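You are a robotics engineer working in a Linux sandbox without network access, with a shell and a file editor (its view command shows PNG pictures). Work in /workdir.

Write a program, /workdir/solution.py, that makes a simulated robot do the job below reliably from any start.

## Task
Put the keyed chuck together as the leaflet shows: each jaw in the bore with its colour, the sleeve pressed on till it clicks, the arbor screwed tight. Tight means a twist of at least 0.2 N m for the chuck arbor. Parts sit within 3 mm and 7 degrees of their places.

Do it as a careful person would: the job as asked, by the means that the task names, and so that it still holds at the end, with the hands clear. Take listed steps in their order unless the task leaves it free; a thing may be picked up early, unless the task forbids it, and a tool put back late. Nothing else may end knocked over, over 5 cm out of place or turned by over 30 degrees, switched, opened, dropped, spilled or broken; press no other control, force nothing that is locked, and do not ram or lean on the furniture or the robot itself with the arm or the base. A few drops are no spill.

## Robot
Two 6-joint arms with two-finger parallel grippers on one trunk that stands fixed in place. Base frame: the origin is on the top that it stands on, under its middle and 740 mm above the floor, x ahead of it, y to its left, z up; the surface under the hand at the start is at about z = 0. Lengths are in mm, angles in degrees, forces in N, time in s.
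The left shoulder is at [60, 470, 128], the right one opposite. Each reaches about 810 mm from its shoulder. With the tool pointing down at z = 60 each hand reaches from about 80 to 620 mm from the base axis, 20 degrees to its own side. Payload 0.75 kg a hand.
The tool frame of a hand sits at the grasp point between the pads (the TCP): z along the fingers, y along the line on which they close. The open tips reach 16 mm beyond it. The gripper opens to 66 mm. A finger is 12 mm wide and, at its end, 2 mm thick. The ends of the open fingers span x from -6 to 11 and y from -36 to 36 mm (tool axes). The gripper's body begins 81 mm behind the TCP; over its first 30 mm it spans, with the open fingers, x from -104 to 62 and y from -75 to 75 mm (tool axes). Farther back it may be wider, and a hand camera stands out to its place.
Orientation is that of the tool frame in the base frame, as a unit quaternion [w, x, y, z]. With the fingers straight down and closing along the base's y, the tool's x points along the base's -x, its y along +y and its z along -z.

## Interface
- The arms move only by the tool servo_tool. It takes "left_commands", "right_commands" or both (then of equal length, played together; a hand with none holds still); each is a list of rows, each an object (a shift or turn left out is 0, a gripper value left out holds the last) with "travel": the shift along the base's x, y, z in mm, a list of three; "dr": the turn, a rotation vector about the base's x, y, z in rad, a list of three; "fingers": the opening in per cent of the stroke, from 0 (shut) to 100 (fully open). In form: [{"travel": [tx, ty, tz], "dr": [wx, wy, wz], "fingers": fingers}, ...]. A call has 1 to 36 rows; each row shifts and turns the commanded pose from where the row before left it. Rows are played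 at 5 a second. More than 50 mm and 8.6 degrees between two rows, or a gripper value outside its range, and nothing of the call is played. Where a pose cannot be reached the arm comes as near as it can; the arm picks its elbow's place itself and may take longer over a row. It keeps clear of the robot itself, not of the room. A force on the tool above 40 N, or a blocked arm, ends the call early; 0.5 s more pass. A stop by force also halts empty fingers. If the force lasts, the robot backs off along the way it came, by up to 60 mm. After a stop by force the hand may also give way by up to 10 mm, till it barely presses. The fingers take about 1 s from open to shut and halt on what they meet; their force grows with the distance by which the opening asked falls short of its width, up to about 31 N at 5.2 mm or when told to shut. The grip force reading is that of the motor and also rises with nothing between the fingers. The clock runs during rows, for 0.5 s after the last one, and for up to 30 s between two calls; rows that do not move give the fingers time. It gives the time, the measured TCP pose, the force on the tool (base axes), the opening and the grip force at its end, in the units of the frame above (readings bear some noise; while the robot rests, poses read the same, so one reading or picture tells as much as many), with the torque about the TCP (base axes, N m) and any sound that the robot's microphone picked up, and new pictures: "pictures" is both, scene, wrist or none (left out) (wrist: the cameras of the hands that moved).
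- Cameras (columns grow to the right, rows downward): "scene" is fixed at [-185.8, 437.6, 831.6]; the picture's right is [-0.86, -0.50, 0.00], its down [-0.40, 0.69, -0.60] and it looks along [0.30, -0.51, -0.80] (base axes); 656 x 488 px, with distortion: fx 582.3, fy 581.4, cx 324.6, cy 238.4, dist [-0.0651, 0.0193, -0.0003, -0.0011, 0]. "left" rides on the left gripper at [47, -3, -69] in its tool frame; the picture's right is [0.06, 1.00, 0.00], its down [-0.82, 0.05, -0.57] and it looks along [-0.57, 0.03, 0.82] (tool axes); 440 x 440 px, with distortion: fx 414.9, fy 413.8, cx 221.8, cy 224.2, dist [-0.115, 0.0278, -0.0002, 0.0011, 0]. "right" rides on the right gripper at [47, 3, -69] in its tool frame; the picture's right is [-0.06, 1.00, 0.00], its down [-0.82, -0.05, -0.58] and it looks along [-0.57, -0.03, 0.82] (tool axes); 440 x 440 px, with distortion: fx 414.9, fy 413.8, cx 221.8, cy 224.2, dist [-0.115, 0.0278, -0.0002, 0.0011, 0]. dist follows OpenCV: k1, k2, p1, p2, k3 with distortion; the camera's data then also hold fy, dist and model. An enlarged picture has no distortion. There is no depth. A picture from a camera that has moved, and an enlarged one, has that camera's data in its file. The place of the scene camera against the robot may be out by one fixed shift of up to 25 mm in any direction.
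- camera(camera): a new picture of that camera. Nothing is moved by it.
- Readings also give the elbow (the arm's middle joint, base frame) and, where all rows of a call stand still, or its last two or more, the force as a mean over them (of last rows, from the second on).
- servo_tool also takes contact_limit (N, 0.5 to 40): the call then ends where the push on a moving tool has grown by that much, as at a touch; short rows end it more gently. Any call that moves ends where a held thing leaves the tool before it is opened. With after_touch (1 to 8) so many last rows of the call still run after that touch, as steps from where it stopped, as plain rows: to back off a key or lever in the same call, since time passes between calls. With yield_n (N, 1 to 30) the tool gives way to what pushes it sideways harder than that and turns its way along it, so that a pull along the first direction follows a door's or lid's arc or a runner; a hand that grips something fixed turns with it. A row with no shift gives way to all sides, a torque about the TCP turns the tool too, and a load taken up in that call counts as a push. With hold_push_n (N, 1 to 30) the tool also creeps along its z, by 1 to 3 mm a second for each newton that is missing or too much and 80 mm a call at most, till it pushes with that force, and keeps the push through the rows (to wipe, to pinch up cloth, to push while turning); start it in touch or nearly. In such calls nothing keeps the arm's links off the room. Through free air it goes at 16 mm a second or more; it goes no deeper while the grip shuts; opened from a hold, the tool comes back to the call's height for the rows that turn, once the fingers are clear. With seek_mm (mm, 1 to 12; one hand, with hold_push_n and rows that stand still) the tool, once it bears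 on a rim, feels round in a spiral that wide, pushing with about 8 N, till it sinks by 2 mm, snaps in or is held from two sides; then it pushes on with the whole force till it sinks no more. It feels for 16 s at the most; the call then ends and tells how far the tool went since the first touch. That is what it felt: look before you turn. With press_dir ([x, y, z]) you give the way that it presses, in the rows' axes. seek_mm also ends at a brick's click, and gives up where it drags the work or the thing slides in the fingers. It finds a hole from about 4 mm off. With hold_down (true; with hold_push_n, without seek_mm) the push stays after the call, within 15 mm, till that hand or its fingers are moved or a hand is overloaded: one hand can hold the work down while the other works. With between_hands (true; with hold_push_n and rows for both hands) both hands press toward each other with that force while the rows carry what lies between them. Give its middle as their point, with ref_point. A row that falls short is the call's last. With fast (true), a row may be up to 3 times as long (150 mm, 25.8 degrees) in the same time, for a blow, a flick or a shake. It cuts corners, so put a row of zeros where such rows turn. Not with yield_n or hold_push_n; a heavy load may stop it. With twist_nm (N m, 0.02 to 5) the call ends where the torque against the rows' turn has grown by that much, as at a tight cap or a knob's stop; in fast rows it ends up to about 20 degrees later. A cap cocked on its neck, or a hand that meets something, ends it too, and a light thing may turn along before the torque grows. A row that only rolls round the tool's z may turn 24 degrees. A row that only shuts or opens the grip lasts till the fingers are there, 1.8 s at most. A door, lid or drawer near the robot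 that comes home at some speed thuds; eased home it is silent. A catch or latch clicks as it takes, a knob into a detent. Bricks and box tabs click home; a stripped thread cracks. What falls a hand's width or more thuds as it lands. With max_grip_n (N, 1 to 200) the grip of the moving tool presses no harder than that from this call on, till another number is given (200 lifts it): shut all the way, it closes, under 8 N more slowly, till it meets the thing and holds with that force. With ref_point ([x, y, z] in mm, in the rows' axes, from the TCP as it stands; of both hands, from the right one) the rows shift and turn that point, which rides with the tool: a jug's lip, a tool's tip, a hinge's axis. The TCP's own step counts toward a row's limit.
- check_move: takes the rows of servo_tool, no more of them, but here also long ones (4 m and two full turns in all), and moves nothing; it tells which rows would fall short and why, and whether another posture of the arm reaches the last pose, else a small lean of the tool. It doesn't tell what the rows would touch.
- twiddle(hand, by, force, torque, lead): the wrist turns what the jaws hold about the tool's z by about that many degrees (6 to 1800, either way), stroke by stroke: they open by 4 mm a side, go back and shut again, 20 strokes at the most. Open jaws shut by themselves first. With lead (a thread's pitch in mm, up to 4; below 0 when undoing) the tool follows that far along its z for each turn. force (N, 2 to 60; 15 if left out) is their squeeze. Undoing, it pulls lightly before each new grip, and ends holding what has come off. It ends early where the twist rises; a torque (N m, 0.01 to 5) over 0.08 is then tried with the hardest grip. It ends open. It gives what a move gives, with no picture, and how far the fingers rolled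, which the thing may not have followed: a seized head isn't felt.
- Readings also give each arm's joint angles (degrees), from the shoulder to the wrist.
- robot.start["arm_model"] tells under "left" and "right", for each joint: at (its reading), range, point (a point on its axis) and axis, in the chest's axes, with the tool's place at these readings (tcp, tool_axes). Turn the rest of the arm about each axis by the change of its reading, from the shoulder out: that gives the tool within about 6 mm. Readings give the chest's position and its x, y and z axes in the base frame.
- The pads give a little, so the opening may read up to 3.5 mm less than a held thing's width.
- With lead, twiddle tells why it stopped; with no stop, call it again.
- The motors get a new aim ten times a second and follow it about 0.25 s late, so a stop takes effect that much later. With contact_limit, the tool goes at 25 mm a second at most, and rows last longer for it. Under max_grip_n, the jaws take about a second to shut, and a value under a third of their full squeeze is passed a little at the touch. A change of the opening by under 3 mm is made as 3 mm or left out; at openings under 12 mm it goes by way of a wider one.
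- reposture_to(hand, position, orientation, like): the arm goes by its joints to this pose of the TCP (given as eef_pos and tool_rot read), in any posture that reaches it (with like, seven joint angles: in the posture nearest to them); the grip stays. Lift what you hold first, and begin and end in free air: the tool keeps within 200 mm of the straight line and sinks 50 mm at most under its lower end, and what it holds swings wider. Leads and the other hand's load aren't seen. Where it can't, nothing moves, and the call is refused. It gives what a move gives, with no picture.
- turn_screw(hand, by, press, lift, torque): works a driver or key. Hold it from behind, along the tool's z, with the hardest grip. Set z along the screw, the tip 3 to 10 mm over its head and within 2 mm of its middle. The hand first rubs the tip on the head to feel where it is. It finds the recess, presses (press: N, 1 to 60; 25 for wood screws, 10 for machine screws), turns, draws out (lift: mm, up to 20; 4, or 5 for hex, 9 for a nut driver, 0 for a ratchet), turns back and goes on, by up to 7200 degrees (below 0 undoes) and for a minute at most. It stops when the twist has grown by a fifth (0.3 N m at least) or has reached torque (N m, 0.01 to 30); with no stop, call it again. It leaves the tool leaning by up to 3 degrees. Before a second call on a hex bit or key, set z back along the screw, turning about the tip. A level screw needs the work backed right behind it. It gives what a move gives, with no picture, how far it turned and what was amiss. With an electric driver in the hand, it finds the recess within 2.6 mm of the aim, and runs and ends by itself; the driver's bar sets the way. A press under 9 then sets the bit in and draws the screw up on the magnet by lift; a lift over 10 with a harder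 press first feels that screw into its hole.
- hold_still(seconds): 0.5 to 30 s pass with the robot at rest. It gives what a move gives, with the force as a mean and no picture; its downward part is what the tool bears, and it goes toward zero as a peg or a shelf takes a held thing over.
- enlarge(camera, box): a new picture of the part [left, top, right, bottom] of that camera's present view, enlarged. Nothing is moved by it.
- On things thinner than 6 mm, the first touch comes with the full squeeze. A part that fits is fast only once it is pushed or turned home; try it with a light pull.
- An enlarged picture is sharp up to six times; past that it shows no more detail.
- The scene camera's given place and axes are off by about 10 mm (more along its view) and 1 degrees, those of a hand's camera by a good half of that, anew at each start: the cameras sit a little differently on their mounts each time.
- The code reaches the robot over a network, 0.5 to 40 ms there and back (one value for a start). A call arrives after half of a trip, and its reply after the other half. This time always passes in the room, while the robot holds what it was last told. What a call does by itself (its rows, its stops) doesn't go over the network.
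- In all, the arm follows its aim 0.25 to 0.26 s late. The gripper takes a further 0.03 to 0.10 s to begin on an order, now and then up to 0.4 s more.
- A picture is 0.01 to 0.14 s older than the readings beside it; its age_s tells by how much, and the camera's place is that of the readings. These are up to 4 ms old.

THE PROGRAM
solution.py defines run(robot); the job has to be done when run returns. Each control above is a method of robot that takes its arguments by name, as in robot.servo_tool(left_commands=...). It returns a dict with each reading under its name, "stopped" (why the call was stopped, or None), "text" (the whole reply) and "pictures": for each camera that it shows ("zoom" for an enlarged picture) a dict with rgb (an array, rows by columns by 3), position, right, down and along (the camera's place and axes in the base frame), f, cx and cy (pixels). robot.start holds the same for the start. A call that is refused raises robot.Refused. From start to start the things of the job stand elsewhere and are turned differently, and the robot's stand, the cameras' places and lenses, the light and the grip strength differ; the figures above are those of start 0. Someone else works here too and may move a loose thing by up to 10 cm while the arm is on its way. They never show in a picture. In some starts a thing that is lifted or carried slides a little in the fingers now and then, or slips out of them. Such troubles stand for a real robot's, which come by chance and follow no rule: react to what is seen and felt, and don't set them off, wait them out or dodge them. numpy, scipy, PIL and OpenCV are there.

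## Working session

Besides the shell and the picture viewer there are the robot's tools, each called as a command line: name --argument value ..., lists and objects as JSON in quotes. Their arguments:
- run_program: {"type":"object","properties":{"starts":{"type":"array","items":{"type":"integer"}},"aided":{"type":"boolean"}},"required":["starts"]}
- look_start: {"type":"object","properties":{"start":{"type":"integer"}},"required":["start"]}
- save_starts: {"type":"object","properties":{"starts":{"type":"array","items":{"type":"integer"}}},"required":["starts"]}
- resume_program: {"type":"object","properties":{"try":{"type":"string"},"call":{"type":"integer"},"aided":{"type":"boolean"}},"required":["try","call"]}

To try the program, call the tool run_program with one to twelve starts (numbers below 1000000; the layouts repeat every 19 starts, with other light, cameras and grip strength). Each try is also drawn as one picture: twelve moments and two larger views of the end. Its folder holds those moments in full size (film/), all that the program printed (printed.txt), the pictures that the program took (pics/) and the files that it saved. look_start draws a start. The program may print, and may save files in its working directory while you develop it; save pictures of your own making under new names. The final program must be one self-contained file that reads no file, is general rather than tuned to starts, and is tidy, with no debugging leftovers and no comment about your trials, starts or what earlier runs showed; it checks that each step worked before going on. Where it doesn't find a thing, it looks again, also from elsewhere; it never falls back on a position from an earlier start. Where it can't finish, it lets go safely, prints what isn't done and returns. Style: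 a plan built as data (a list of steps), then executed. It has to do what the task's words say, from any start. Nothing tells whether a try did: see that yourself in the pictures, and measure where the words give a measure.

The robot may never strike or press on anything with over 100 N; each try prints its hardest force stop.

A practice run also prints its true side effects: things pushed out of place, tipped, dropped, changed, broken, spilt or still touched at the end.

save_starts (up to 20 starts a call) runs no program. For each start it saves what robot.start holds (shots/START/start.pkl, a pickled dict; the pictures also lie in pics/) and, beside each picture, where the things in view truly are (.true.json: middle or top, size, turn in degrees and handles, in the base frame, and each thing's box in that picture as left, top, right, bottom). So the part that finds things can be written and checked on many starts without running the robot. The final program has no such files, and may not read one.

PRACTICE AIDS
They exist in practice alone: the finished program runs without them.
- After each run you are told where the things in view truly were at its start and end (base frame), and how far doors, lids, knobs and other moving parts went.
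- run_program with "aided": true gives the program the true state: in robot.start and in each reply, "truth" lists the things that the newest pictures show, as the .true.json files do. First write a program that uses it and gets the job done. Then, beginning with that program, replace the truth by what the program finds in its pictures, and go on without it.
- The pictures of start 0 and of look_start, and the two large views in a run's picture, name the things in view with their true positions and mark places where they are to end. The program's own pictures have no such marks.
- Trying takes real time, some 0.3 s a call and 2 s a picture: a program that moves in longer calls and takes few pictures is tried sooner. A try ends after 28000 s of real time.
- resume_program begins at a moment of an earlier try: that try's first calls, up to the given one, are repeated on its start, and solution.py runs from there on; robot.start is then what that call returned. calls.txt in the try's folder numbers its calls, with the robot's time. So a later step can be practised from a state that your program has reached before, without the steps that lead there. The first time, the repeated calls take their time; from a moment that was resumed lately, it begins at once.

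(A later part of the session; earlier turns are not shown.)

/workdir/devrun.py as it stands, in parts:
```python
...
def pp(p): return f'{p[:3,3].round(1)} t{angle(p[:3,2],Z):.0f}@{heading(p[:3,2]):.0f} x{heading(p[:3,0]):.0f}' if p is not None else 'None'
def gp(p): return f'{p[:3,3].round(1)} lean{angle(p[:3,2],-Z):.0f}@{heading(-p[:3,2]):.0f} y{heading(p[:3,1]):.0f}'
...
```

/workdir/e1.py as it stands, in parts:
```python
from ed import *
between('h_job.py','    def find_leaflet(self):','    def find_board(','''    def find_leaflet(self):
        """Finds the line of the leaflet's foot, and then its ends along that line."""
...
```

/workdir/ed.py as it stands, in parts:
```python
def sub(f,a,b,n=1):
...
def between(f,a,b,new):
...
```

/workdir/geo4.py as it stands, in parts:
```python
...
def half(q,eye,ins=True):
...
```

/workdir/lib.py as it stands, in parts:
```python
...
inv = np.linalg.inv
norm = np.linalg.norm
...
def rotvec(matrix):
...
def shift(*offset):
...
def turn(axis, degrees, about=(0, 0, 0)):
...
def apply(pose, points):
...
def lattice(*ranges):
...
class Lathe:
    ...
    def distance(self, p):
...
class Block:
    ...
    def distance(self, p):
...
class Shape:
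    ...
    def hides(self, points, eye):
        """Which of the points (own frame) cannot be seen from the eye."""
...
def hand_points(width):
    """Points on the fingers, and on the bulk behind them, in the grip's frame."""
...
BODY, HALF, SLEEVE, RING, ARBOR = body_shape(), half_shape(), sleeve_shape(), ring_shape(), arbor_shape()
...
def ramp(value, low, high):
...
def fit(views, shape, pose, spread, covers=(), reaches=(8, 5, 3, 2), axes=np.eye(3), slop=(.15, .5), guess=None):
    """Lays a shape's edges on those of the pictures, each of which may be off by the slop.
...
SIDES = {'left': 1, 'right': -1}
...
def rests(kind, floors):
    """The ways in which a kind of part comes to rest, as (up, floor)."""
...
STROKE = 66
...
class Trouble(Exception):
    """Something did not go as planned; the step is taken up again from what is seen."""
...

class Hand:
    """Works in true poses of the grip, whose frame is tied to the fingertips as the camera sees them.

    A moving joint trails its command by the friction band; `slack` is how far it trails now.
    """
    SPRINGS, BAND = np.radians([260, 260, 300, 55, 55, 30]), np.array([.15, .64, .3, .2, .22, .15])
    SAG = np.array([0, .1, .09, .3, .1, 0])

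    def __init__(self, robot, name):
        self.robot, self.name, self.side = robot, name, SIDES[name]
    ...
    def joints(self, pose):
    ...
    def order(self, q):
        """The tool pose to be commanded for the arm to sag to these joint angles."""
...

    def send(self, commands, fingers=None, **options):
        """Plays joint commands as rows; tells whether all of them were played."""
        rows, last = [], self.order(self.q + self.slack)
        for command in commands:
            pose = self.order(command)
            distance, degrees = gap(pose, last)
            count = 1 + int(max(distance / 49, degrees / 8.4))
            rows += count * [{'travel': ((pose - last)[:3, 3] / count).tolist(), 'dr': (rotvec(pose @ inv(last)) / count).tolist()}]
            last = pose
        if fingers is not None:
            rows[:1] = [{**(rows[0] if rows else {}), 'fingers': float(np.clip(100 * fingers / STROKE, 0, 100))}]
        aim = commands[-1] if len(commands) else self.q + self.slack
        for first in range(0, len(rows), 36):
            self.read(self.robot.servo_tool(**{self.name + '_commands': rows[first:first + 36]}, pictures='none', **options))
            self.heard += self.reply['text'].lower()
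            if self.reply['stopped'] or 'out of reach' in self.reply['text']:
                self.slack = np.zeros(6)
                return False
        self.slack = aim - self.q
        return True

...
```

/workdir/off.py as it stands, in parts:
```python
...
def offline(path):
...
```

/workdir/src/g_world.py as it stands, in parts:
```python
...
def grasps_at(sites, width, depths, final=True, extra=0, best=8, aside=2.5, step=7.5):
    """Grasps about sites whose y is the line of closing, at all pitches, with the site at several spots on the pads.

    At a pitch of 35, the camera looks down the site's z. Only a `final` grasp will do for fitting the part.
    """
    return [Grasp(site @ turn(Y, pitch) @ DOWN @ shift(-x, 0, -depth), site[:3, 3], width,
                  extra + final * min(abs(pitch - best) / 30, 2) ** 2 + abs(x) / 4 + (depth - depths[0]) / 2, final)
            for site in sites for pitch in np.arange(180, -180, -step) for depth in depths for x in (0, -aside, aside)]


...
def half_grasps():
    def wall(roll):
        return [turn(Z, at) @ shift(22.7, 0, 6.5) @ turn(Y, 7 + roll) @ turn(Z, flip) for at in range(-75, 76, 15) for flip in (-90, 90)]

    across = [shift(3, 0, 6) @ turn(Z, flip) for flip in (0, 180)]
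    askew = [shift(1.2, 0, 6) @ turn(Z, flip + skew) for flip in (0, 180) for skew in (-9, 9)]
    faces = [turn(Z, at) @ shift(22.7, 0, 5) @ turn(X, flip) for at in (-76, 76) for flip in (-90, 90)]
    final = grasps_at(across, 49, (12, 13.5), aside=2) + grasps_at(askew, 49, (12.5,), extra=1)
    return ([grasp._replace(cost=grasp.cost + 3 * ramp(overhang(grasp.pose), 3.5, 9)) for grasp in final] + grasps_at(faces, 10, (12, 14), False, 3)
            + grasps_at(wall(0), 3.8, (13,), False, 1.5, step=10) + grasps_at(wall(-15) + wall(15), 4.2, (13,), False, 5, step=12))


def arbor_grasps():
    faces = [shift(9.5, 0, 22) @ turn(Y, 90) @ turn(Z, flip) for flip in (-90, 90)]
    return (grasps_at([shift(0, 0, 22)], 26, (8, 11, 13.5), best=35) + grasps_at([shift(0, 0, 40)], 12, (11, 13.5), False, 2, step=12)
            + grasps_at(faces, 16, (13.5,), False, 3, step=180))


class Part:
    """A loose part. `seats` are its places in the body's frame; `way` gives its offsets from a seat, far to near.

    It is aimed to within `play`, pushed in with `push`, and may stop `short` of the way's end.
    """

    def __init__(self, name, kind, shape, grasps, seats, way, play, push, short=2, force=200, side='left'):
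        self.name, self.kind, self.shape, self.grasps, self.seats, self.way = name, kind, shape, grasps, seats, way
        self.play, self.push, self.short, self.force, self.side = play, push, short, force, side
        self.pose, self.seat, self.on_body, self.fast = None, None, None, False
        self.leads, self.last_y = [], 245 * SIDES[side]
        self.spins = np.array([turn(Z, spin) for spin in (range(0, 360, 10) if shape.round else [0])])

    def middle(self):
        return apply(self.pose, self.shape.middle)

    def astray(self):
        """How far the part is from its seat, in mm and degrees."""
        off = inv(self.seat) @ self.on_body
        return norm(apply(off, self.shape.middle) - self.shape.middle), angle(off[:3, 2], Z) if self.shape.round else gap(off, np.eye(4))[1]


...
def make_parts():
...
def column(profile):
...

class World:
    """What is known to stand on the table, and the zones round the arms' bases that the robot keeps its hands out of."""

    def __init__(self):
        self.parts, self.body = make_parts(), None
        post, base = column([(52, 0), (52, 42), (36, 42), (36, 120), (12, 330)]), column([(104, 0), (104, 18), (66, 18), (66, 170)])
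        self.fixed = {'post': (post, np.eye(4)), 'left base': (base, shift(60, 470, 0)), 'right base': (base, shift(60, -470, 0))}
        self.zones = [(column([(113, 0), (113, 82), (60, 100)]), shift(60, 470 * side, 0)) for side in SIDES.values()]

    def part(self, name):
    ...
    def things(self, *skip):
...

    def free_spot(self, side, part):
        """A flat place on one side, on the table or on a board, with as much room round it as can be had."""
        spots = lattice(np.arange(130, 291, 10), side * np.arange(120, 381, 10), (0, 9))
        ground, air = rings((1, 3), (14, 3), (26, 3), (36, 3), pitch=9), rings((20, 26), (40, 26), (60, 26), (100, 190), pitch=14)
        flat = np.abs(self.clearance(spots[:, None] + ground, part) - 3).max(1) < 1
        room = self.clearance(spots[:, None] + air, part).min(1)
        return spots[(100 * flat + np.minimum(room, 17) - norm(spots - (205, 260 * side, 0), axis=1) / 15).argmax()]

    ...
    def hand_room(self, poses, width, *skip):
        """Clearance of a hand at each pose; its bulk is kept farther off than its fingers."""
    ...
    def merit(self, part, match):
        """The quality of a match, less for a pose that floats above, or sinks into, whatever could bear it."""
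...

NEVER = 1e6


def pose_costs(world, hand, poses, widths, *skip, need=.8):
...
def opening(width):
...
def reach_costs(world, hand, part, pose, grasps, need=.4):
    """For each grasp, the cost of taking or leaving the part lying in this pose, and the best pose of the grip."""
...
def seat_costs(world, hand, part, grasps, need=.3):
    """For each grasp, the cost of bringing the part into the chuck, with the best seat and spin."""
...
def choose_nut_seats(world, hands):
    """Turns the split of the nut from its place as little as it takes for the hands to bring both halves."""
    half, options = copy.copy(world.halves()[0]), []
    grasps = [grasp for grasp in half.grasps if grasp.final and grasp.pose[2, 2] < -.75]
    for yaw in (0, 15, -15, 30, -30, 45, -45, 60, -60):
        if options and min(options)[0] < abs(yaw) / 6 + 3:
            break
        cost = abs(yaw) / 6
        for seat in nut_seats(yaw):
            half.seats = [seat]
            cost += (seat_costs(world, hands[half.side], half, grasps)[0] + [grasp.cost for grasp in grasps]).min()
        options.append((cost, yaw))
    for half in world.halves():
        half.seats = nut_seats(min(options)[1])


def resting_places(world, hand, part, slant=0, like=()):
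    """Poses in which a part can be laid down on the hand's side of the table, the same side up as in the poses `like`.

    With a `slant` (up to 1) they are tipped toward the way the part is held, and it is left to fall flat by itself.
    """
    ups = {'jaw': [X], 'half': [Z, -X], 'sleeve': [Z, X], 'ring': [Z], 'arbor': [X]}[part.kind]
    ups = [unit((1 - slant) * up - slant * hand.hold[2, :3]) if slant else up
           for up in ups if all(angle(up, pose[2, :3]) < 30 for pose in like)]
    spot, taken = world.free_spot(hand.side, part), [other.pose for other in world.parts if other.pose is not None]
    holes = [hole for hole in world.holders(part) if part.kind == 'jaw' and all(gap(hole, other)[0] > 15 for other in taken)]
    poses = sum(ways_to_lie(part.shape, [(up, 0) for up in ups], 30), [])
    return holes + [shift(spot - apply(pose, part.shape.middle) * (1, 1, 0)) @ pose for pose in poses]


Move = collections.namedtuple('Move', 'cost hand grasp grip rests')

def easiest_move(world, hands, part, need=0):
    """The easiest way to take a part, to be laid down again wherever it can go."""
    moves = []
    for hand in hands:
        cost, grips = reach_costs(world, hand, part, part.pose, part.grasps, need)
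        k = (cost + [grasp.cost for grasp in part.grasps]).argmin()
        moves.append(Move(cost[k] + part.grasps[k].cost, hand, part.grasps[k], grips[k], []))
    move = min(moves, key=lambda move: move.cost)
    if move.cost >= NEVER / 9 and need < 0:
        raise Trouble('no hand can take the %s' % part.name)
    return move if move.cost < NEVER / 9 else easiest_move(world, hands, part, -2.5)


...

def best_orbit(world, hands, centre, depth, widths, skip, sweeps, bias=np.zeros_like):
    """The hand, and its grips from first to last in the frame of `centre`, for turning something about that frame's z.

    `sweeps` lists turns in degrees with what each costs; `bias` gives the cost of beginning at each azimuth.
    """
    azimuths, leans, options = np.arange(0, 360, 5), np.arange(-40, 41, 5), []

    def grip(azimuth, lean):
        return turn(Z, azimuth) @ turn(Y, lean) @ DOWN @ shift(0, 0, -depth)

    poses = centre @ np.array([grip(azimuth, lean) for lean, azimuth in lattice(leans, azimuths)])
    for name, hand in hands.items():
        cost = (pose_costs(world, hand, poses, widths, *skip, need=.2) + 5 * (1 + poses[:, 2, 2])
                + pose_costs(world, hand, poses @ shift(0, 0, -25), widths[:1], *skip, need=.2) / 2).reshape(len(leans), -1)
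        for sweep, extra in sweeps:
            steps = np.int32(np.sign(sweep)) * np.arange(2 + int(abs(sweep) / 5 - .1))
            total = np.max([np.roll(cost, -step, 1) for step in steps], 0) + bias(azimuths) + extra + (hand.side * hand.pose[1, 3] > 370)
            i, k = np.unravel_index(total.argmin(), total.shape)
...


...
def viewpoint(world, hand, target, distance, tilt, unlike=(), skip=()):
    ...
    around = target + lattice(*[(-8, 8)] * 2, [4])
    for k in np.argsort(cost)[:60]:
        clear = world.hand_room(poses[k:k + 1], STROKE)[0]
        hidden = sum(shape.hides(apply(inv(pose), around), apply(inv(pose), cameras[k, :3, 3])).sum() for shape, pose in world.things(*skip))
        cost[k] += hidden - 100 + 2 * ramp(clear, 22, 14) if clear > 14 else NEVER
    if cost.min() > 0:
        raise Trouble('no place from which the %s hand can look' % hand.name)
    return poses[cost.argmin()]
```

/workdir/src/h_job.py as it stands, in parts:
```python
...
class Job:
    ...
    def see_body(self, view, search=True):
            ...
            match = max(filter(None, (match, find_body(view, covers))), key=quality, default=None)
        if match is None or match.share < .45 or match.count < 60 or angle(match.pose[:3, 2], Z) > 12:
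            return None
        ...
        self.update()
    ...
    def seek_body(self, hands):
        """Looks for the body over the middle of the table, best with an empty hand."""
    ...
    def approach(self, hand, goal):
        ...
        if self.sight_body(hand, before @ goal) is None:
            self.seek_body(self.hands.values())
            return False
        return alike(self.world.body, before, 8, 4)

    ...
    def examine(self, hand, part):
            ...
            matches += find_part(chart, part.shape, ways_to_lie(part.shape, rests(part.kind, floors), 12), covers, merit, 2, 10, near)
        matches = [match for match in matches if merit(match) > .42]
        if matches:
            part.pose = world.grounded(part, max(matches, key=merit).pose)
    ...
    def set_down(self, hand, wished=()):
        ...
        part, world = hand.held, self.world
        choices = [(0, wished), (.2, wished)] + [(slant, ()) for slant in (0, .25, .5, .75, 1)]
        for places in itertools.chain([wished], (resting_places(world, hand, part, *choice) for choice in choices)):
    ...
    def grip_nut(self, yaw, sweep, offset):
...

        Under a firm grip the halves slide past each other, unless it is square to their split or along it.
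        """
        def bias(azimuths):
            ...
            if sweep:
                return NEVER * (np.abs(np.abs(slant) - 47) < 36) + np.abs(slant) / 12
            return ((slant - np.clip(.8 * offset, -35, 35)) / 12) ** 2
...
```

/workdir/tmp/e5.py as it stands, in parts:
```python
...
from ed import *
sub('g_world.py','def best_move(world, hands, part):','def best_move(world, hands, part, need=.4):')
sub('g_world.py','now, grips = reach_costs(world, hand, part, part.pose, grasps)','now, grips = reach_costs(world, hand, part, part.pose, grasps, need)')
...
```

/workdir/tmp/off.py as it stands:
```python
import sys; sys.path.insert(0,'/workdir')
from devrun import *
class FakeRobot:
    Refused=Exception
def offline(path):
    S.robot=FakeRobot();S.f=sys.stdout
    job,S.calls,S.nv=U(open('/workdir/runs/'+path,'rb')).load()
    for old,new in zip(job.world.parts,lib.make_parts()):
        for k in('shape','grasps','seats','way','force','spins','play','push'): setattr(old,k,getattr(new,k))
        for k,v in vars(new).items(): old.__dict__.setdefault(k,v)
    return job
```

View /workdir/tmp/a.png

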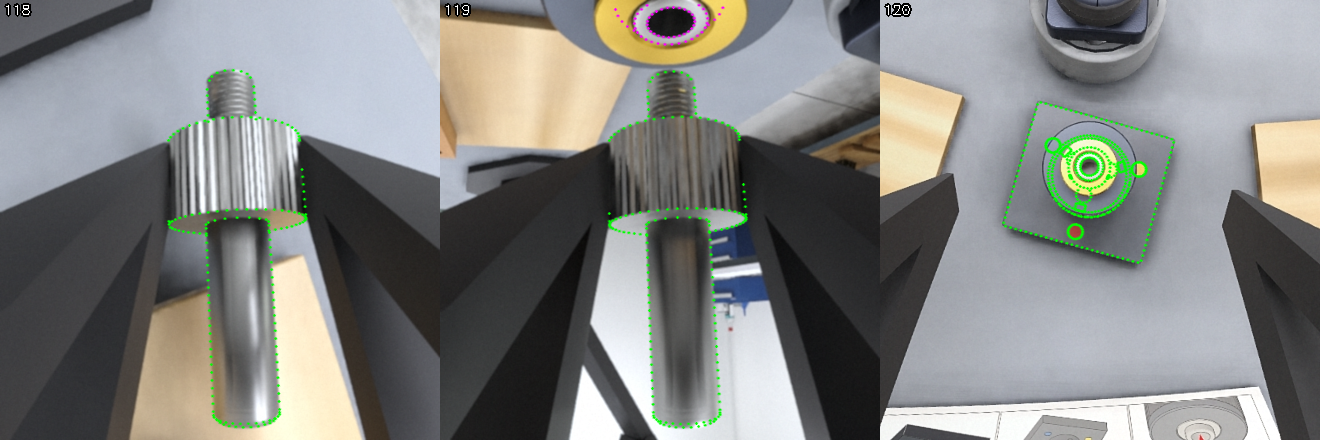

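```bash
cd /workdir && cp -r src tmp/src_057 && python - <<'E'
from ed import *
g='g_world.py';h='h_job.py'
# askew grasps, shank grasps
sub(g,"for skew in (-9, 9)]","for skew in (-6, 6)]")
sub(g,"grasps_at(askew, 49, (12.5,), extra=1)","grasps_at(askew, 49, (12.5,), extra=3)")
between(g,"def arbor_grasps():","class Part:",'''def arbor_grasps():
    faces = [shift(9.5, 0, 22) @ turn(Y, 90) @ turn(Z, flip) for flip in (-90, 90)]
    shank = [grasp for grasp in grasps_at([shift(0, 0, 42), shift(0, 0, 48)], 12, (11, 13.5), False, 2, aside=0, step=12)
             if ARBOR.distance(apply(grasp.pose, hand_points(20)[0])).min() > 3]
    return grasps_at([shift(0, 0, 22)], 26, (8, 11, 13.5), best=35) + shank + grasps_at(faces, 16, (13.5,), False, 3, step=180)


''')
sub(g,"for x in (0, -aside, aside)]","for x in sorted({0, -aside, aside})]")
# zones
sub(g,'''class World:
''','''def base_zones(radius):
    return [(column([(radius, 0), (radius, 82), (60, 100)]), shift(60, 470 * side, 0)) for side in SIDES.values()]


class World:
''')
sub(g,"self.zones = [(column([(113, 0), (113, 82), (60, 100)]), shift(60, 470 * side, 0)) for side in SIDES.values()]","self.zones = base_zones(113)")
# free spot
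sub(g,'''    def free_spot(self, side, part):
        """A flat place on one side, on the table or on a board, with as much room round it as can be had."""
        spots = lattice(np.arange(130, 291, 10), side * np.arange(120, 381, 10), (0, 9))
''','''    def free_spot(self, part, y):
        """A flat place about this y, on the table or on a board, with as much room round it as can be had."""
        spots = lattice(np.arange(130, 291, 10), np.arange(max(y - 180, -380), min(y + 180, 380) + 1, 10), (0, 9))
''')
sub(g,"norm(spots - (205, 260 * side, 0), axis=1)","norm(spots - (205, y, 0), axis=1)")
sub(g,'''def resting_places(world, hand, part, slant=0, like=()):
    """Poses in which a part can be laid down on the hand's side of the table, the same side up as in the poses `like`.
''','''def resting_places(world, hand, part, y, slant=0, like=()):
    """Poses in which a part can be laid down about this y, the same side up as in the poses `like`.
''')
sub(g,"world.free_spot(hand.side, part)","world.free_spot(part, y)")
sub(h,"choices = [(0, wished), (.2, wished)] + [(slant, ()) for slant in (0, .25, .5, .75, 1)]",
 "choices = [(rest[1, 3], slant, [rest]) for rest in wished for slant in (0, .2)]\n        choices += [(SIDE_Y * hand.side, slant) for slant in (0, .25, .5, .75, 1)]")
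sub(g,"NEVER = 1e6\n","NEVER = 1e6\nSIDE_Y = 260\n")
sub(g,'''            cost += (seat_costs(world, hands[half.side], half, grasps)[0] + [grasp.cost for grasp in grasps]).min()
''','''            cost += min((seat_costs(world, hand, half, grasps)[0] + [grasp.cost for grasp in grasps]).min() + 12 * (name != half.side)
                        for name, hand in hands.items())
''')
between(g,"def easiest_move(","def best_orbit(",'''def easiest_move(world, hands, part):
    """The easiest way to take a part, to be laid down again wherever it can go; if need be, from within a base's zone."""
    world = copy.copy(world)
    for need, radius in itertools.product((0, -2.5), (113, 104, 95, 86)):
        world.zones, moves = base_zones(radius), []
        for hand in hands:
            costs, grips = reach_costs(world, hand, part, part.pose, part.grasps, need)
            moves += [Move(cost + grasp.cost, hand, grasp, grip, []) for cost, grasp, grip in zip(costs, part.grasps, grips)]
        for move in sorted(moves, key=lambda move: move.cost)[:20]:
            if move.cost < NEVER / 9 and move.hand.may_go(move.grip, opening(move.grasp.width)):
                return move
    raise Trouble('no hand can take the %s' % part.name)


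def best_move(world, hands, part, need=.4):
    """How to take a part next: for the chuck at once or, where that is awkward, to be laid down at `rests` first.

    What no hand can do alone is handed over by way of a place between the arms.
    """
    detour, grasps, moves, able = 7, part.grasps, [], []
    own = np.array([grasp.cost for grasp in grasps])
    fitting = functools.cache(lambda hand: own + seat_costs(world, hand, part, grasps)[0])
    for hand in hands:
        now, grips = reach_costs(world, hand, part, part.pose, grasps, need)
        if now.min() < NEVER / 9:
            now += 3 * (hand.side * part.middle()[1] < 0)
            k = (now + fitting(hand)).argmin()
            moves.append(Move(now[k] + fitting(hand)[k], hand, grasps[k], grips[k], None))
            able.append((hand, now + own, grips))
    for shared, (hand, now, grips) in itertools.product((False, True), able):
        if min(move.cost for move in moves) < (NEVER / 9 if shared else min(now) + min(fitting(hand)) + detour):
            continue
        takers = [hand] + [other for other in hands if shared and other is not hand]
        places = resting_places(world, hand, part, 0 if shared else SIDE_Y * hand.side)
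        reach = np.hstack([[reach_costs(world, taker, part, place, grasps)[0] for place in places] for taker in takers])
        value = (reach + np.concatenate([fitting(taker) for taker in takers])).min(1)
        for _ in range(2):
            value = np.minimum(value, (reach + np.tile(own, len(takers)) + (reach + value[:, None]).min(0)).min(1) + detour)
        total = now + reach[:, :len(grasps)] + value[:, None] + detour
        j, k = np.unravel_index(total.argmin(), total.shape)
        moves.append(Move(total[j, k], hand, grasps[k], grips[k], [places[j]]))
    moves = [move for move in moves if move.cost < NEVER / 9]
    if moves:
        return min(moves, key=lambda move: move.cost)
    return best_move(world, hands, part, -1.2) if need > 0 else easiest_move(world, hands, part)


''')
sub(g,"np.arange(-40, 41, 5), []\n\n    def grip","np.arange(-50, 51, 5), []\n\n    def grip")
sub(g,'''need=.2) / 2).reshape(len(leans), -1)
''','''need=.2) / 2).reshape(len(leans), -1)
        cost[np.abs(leans) > 40] += 5
''')
sub(g,'''    for k in np.argsort(cost)[:60]:
        clear = world.hand_room(poses[k:k + 1], STROKE)[0]
        hidden = sum(shape.hides(apply(inv(pose), around), apply(inv(pose), cameras[k, :3, 3])).sum() for shape, pose in world.things(*skip))
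        cost[k] += hidden - 100 + 2 * ramp(clear, 22, 14) if clear > 14 else NEVER
    if cost.min() > 0:
        raise Trouble('no place from which the %s hand can look' % hand.name)
    return poses[cost.argmin()]
''','''    best, options = np.argsort(cost)[:min(np.sum(cost < NEVER), 300)], []
    for k, clear in zip(best, world.hand_room(poses[best], STROKE)):
        if clear > 14 and len(options) < 50:
            hidden = sum(shape.hides(apply(inv(pose), around), apply(inv(pose), cameras[k, :3, 3])).sum()
                         for shape, pose in world.things(*skip))
            options.append((cost[k] + hidden + 2 * ramp(clear, 22, 14), k))
    if not options:
        raise Trouble('no place from which the %s hand can look' % hand.name)
    return poses[min(options)[1]]
''')
# hand
f='f_hand.py'
sub(f,'''    def send(self, commands''','''    def may_go(self, pose, width):
        """Whether the robot lets the hand come to a pose from behind, or would keep it off its own body."""
        behind = self.joints(pose @ shift(0, 0, -40))
        poses = [self.order(q) for q in (*np.linspace(self.q, behind, 4), self.joints(pose))]
        rows = [{**row_between(a, b), 'fingers': 100 * width / STROKE} for a, b in zip(poses, poses[1:])]
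        return 'fall short' not in self.robot.check_move(**{self.name + '_commands': rows})['text']

    def send(self, commands''')
sub(f,"rows += count * [{'travel': ((pose - last)[:3, 3] / count).tolist(), 'dr': (rotvec(pose @ inv(last)) / count).tolist()}]","rows += count * [row_between(last, pose, count)]")
sub(f,'''class Hand:
''','''def row_between(a, b, count=1):
    """The row that, played so many times, takes the tool from one pose to the other."""
    return {'travel': ((b - a)[:3, 3] / count).tolist(), 'dr': (rotvec(b @ inv(a)) / count).tolist()}


class Hand:
''')
# job
sub(h,"return NEVER * (np.abs(np.abs(slant) - 47) < 36) + np.abs(slant) / 12","return np.abs(slant) / 12 + 9 * (np.abs(slant) > 11) + NEVER * (np.abs(slant) > 21)")
sub(h,"unless it is square to their split or along it.","unless it is nearly square to their split.")
sub(h,'''        matches = [match for match in matches if merit(match) > .42]
''','''        if part.kind == 'half' and matches:
            likeliest = max(matches, key=merit).pose
            matches += [fit(views, HALF, likeliest @ turn(Z, yaw), (12, 5), covers, (4, 3, 2, 2)) for yaw in range(-24, 25, 8)]
        matches = [match for match in matches if merit(match) > .42]
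''')
sub(h,"if match is None or match.share < .45 or match.count < 60 or angle","if match is None or match.share < (.45 if match.count > 60 else .6) or match.count < 35 or angle")
sub(h,'''            self.seek_body(self.hands.values())
            return False
        return alike''','''            self.seek_body(self.hands.values())
        return alike''')
E
python build.py && cat > an54.py <<'E'
from off import *
from lib import *
import time
print([len(p.grasps) for p in make_parts()], sum(g.width==12 for g in make_parts()[-1].grasps))
job=offline('057_start74/ck_433.pkl');w=job.world;p=w.part('second nut half')
for h in job.hands.values(): h.balks=[]
t=time.time();m=best_move(w,job.hands.values(),p);print(time.time()-t,m.cost,m.hand.name,gp(m.grip),m.grasp.width,[pp(r) for r in m.rests])
for i in range(3):
    if m.rests is None: break
    p.pose=m.rests[0];m=best_move(w,job.hands.values(),p);print(time.time()-t,m.cost,m.hand.name,gp(m.grip),m.grasp.width,m.rests and [pp(r) for r in m.rests])
E
python an54.py
```

```text
[1080, 1080, 1080, 8640, 8640, 144, 288, 513] 69
27.620188236236572 23.168939822270197 left [248.2 260.   31. ] lean1@-0 y90 10 ['[220.   35.   24.5] t90@-90 x-90']
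28.276031494140625 16.168025993208545 right [221.1  22.8  34.1] lean31@-80 y180 49 None
```

```bash
cd /workdir; ls; wc -l src/*.py; cat solution.py | head -30; cat full.py; cat devrun.py
```

```text
__pycache__
an1.py
an10.py
an11.py
an12.py
an13.py
an14.py
an15.py
an16.py
an17.py
an18.py
an19.py
an2.py
an20.py
an21.py
an22.py
an23.py
an24.py
an24b.py
an25.py
an25b.py
an26.py
an27.py
an28.py
an29.py
an3.py
an30.py
an31.py
an32.py
an33.py
an34.py
an35.py
an36.py
an37.py
an38.py
an39.py
an4.py
an40.py
an41.py
an42.py
an43.py
an44.py
an45.py
an46.py
an47.py
an48.py
an49.py
an5.py
an50.py
an51.py
an52.py
an53.py
an54.py
an6.py
an7.py
an8.py
an9.py
build.py
dev.py
devrun.py
e1.py
ed.py
full.py
geo1.py
geo2.py
geo3.py
geo4.py
geo5.py
geo6.py
held.py
lib.py
mont.py
n
o
off.py
pics
plan19.py
pp
rescan.py
runs
s
sends.py
shots
show.py
solution.py
src
start0
survey.py
t.py
t2.py
t3.py
tmp
tools.py
    92 src/a_base.py
   248 src/b_shapes.py
   284 src/c_vision.py
   158 src/d_model.py
   128 src/e_find.py
   205 src/f_hand.py
   445 src/g_world.py
   712 src/h_job.py
  2272 total
import sys; sys.path.insert(0,'/workdir')
from devrun import *
from lib import *
@guard
def run(robot):
    job=restore('057_start64/ck_422.pkl');w=job.world;h=job.hands['right'];w.zones=[];h.balks=[]
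    job.go(h,overhead(200,-330,230,10));h.spread(30)
    rng=np.random.default_rng(0);out=[];now=lib.read_pose(h.reply,'right')
    base=w.fixed['right base']
    while len(out)<900:
        r,a,z=rng.uniform(100,175),rng.uniform(0,110),rng.uniform(15,70)
        P=shift(60+r*np.cos(np.radians(a)),-470+r*np.sin(np.radians(a)),z)@turn(Z,rng.uniform(0,360))@turn(Y,rng.uniform(0,50))
        P=P@turn(Z,rng.uniform(0,360))@DOWN
        B=P@shift(0,0,-60)
        q=joints_for(-1,P);qb=joints_for(-1,B)
        if not (joint_margin(q)>0 and joint_margin(qb)>0): continue
        d=[base[0].distance(apply(inv(base[1])@P,pts)).min() for pts in hand_points(30)]
        if min(d)<-5 or (min(d)>45 and rng.random()<.7): continue
        rows=[];last=now
        mid=chain(-1,(h.q+qb)/2)[0]
        for T in (mid,B,P):
            rows.append({'travel':(T-last)[:3,3].tolist(),'dr':rotvec(T@inv(last)).tolist()});last=T
        try: t=robot.r.check_move(right_commands=rows)['text']
        except Exception as e: t='ERR '+str(e)
        out.append((P,q,d,t));pickle.dump(out,open('chk.pkl','wb'))
import sys; sys.path.insert(0,'/workdir')
from devrun import *
@guard
def run(robot): lib.run(robot)
"dev wrapper: tracing, overlays, checkpoints"
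import sys,os,time,pickle,traceback,re
sys.path.insert(0,'/workdir')
import lib
from tools import *
T0=time.time()
class S: f=None;calls=0;nv=0;robot=None;truth=None;clock=0;job=None;cpu=0
def log(*a):
    print(f'[{S.calls} {S.clock:.0f}s]',*[f'{x:.2f}' if isinstance(x,float) else x for x in a],file=S.f,flush=True)
class Tap:
    def __init__(s,robot): s.r=robot;s.start=robot.start;s.Refused=robot.Refused
    def __getattr__(s,k):
        f=getattr(s.r,k)
        def g(**kw):
            r=f(**kw);S.calls+=1;S.clock=r.get('clock',S.clock)
            if r.get('truth'): S.truth=r['truth']
            if k not in('camera','enlarge'):
                x=[l[:260] for l in r['text'].split('\n') if not re.match('(left_|right_|chest|clock|right joints|left joints|stops so far|stopped in)',l)]
                if x or r['stopped']: log('  !!',r['stopped'] or '',*x)
            return r
        return g
def tr(name,truth=None): return [t for t in (truth or S.truth or []) if name in t['name']]
def pp(p): return f'{p[:3,3].round(1)} t{angle(p[:3,2],Z):.0f}@{heading(p[:3,2]):.0f} x{heading(p[:3,0]):.0f}' if p is not None else 'None'
def gp(p): return f'{p[:3,3].round(1)} lean{angle(p[:3,2],-Z):.0f}@{heading(-p[:3,2]):.0f} y{heading(p[:3,1]):.0f}'
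def tb(t):
    b=tr('chuck body')
    if not b: return str(t['centre'])
    return f"{apply(turn(Z,-b[0]['yaw']),np.array(t['centre'])-np.r_[b[0]['centre'][:2],0]).round(1)} y{wrap(t['yaw']-b[0]['yaw']):.0f} t{t.get('tilt',0):.0f}"
def wrapm(cls,name,after=None,before=None):
    f=getattr(cls,name)
    def g(*a,**k):
        if before: before(*a,**k)
        r=f(*a,**k)
        if after: after(r,*a,**k)
        return r
    setattr(cls,name,g)
def nm(shape):
    for n in('BODY','HALF','SLEEVE','RING','ARBOR','LEAFLET','JAW_BOARD','SLEEVE_BOARD'):
        v=getattr(lib,n)
        if v.reach==shape.reach and len(v.curves)==len(shape.curves): return n
    return 'JAW' if shape.skin else 'FING'
def keep(view,*a,**k):
    S.nv+=1;view.n=S.nv;view.call=S.calls
    pickle.dump(dict(pic=view.picture,q=view.q,hand=view.hand.name,width=view.width,pose=view.pose,grip=view.grip,truth=S.truth,call=S.calls),open(f'v{S.nv:03d}.pkl','wb'))
FITS=[];SENDS=[]
def fitted(m,views,shape,pose,*a,**k):
    who=sys._getframe(2).f_code.co_name
    if who.startswith('find') or who[0]=='<' or who=='scan': return
    note(m,views,shape,pose,who)
def note(m,views,shape,pose,who):
    d=apply(m.pose,shape.middle)-apply(pose,shape.middle)
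    log(f'   fit {who} {nm(shape)} v{[v.n for v in views]} sh{m.share:.2f} p{m.paint:.2f} n{m.count} d{d.round(1)} r{np.degrees(rotvec(m.pose@inv(pose))).round(1)}')
    for v in views: FITS.append((v.n,nm(shape),inv(v.pose)@m.pose,who))
    pickle.dump(FITS,open('fits.pkl','wb'))
def found(ms,chart,shape,poses,covers,merit,*a,**k):
    views=chart.views
    log('   found',nm(shape),*[f'{merit(m):.2f} {apply(m.pose,shape.middle).round()} t{angle(m.pose[:3,2],Z):.0f};' for m in ms[:3]])
    if ms:
        for v in views: FITS.append((v.n,nm(shape),inv(v.pose)@ms[0].pose,'find'))
        pickle.dump(FITS,open('fits.pkl','wb'))
def install():
    wrapm(lib.Hand,'look',keep);wrapm(lib,'fit',fitted);wrapm(lib,'find_part',found)
    wrapm(lib,'find_flat',lambda m,views,shape,*a:log('flat',nm(shape),m.share,pp(m.pose)))
    wrapm(lib,'find_fingers',lambda r,p,mount,w:log('fingers',r[1],step_of(r[0]@inv(mount))*[57,57,57,1,1,1]))
    wrapm(lib,'find_body',lambda m,v,*a:log('   find_body',v.n,m and f'{m.share:.2f} {pp(m.pose)}'))
    wrapm(lib.Calibration,'surprise',lambda r,*a:log('   surprise',r) if r>4 else 0)
    wrapm(lib.Calibration,'new_place',lambda r,c,p:log('   new place',r,pp(p)))
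    def b(h,pose,point=(0,0,10),*a,**k): S.m0=h.miss(pose,point);S.c0=S.calls
    wrapm(lib.Hand,'settle',lambda r,h,pose,point=(0,0,10),*a,**k:log('   settle',S.m0.round(1),'->',h.miss(pose,point).round(1),f'{gap(pose,h.pose)[1]:.1f}deg in',S.calls-S.c0),b)
    wrapm(lib.Hand,'squeeze',lambda r,h,f:log('   squeezed',h.width,h.reply[h.name+'_grip_force'],gp(h.pose),'q',h.q.round()))
    for n in [n for n in vars(lib.Job) if n[0]!='_' and n not in('go','park','look_at','overviews','see_body','see_hold','find_leaflet','update','withdraw','nearer_hand','sweep','body_covers','sight_body','aim','present','approach','examine','slide_in','check_board','stroke')]:
        wrapm(lib.Job,n,None,lambda j,*a,n=n,**k:log(n,*[getattr(x,'name','') for x in a],f'cpu{time.process_time():.0f}'))
    def sb(h,commands,*a,**k): S.q0=h.q.copy();S.u0=h.slack.copy()
    def sa(r,h,commands,*a,**k):
        if len(commands):
            SENDS.append(dict(h=h.name,q0=S.q0,u0=S.u0,cmd=np.array(commands),q=h.q.copy(),ok=r,who=sys._getframe(3).f_code.co_name,call=S.calls,J=np.delete(h.reply[h.name+'_joint angles'],2),P=lib.read_pose(h.reply,h.name),F=h.reply[h.name+'_contact_force'],T=h.reply[h.name+'_ft_torque']));pickle.dump(SENDS,open('sends.pkl','wb'))
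    wrapm(lib.Hand,'send',sa,sb)
    wrapm(lib.Job,'slide_in',lambda r,j,h,near,home,f,*a:log('   slide_in',r,h.miss(home,h.hold[:3,3]).round(1),f'{gap(home,h.pose)[1]:.1f}deg'))
    def T(self,*a): Exception.__init__(self,*a);log('TROUBLE',*a)
    lib.Trouble.__init__=T
    def stepwrap(step):
        def action(job,*a):
            log('STEP',step.name,f'real{time.time()-T0:.0f}');checkpoint(job,str(S.calls));getattr(job,step.action.__name__)(*a)
        return step._replace(action=action)
    lib.PLAN[:]=[stepwrap(s) for s in lib.PLAN]
    def mv(m,w,hs,part,*a): log('   MOVE',f'{m.cost:.1f}',m.hand.name,gp(m.grip),'w',m.grasp.width,'rest',m.rests and pp(m.rests[0]),'from',pp(part.pose))
    wrapm(lib,'best_move',mv)
    wrapm(lib,'choose_nut_seats',lambda r,w,h:log('   nut yaw',heading(w.halves()[0].seats[0][:3,0])))
    wrapm(lib,'best_orbit',lambda r,w,hs,c,*a:log('   orbit',r[0].name,gp(c@r[1][0]),'..',gp(c@r[1][-1])))
    wrapm(lib.Job,'inspect',lambda r,j,*ps,**k:[log('   ASTRAY',p.name,*map(float,p.astray()),pp(p.on_body),'true',*[tb(t) for t in tr(TN[p.name])]) for p in ps])
    wrapm(lib.Job,'read_nut',lambda r,j:log('   NUT',*map(float,r)))
    wrapm(lib.Job,'press',lambda r,*a:log('   pressed',r))
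    wrapm(lib.Job,'screw',lambda r,*a:log('   screwed',r))
    wrapm(lib.Job,'__init__',lambda r,j,*a:setattr(S,'job',j))
def begin(robot):
    S.f=open('out.txt','w');S.truth=S.truth0=robot.start.get('truth');install();S.robot=Tap(robot);return S.robot
class P(pickle.Pickler):
    def persistent_id(s,o):
        if o is S.robot: return 'robot'
        for n in('BODY','HALF','SLEEVE','RING','ARBOR','LEAFLET','JAW_BOARD','SLEEVE_BOARD'):
            if o is getattr(lib,n): return n
    def reducer_override(s,o):
        if isinstance(o,lib.View): return mkview,({k:v for k,v in vars(o).items() if k not in('tone','facing','paints','hand')},),{'hand':o.hand}
        if isinstance(o,lib.Lathe): return lib.Lathe,(o.profile,o.cut)
        return NotImplemented
def mkview(d):
    v=lib.View(d['picture'],d['pose']);v.__dict__.update(d);return v
class AnyGrasp:
    def __new__(c,*a): return lib.Grasp(*a) if len(a)==len(lib.Grasp._fields) else lib.Grasp(*[None]*len(lib.Grasp._fields))
class U(pickle.Unpickler):
    def find_class(s,m,n):
        if n=='Grasp': return AnyGrasp
        return super().find_class(m,n)
    def persistent_load(s,p): return S.robot if p=='robot' else getattr(lib,p)
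def checkpoint(job,name):
    for vs in job.overview.values():
        for v in vs: v.__dict__.pop('facing',0);v.__dict__.pop('paints',0)
    P(open(f'ck_{name}.pkl','wb')).dump((job,S.calls,S.nv));log('CHECKPOINT',name)
def restore(path):
    job,S.calls,S.nv=U(open('/workdir/runs/'+path,'rb')).load()
    for old,new in zip(job.world.parts,lib.make_parts()):
        for k in('shape','grasps','way','force','spins','play','push','short'): setattr(old,k,getattr(new,k))
        for k,v in vars(new).items(): old.__dict__.setdefault(k,v)
    for h in job.hands.values(): h.read(S.robot.start)
    S.job=job
    return job
TN={'red jaw':'red chuck jaw','yellow jaw':'yellow chuck jaw','blue jaw':'blue chuck jaw','first nut half':'split nut half','second nut half':'split nut half','sleeve':'knurled sleeve','back ring':'back ring','arbor':'chuck arbor'}
def seed(job,truth):
    "rough poses from the truth"
    for p in job.world.parts:
        t=tr(TN[p.name],truth)[-1 if 'second' in p.name else 0]
        b=tr('jaw board' if p.side=='left' else 'sleeve board',truth)[0];off=job.world.fixed[p.side+' board'][1][:2,3]-b['centre'][:2]
        R=turn(Z,t['yaw'])@turn(X,t['tilt'])
        p.pose=shift(np.r_[off,0]+t['centre'])@R@shift(-p.shape.middle)
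def guard(f):
    def run(robot):
        try: f(begin(robot))
        except Exception:
            log(traceback.format_exc());print(traceback.format_exc()[-120:])
            if S.job: checkpoint(S.job,'fail')
        log('end real',time.time()-T0,'cpu',time.process_time())
    return run

def resume(path,robot):
    job=restore(path)
    lib.Job.__init__=lambda j,r:(j.__dict__.update(vars(job)),setattr(S,'job',j))[1]
    lib.run(robot)
```

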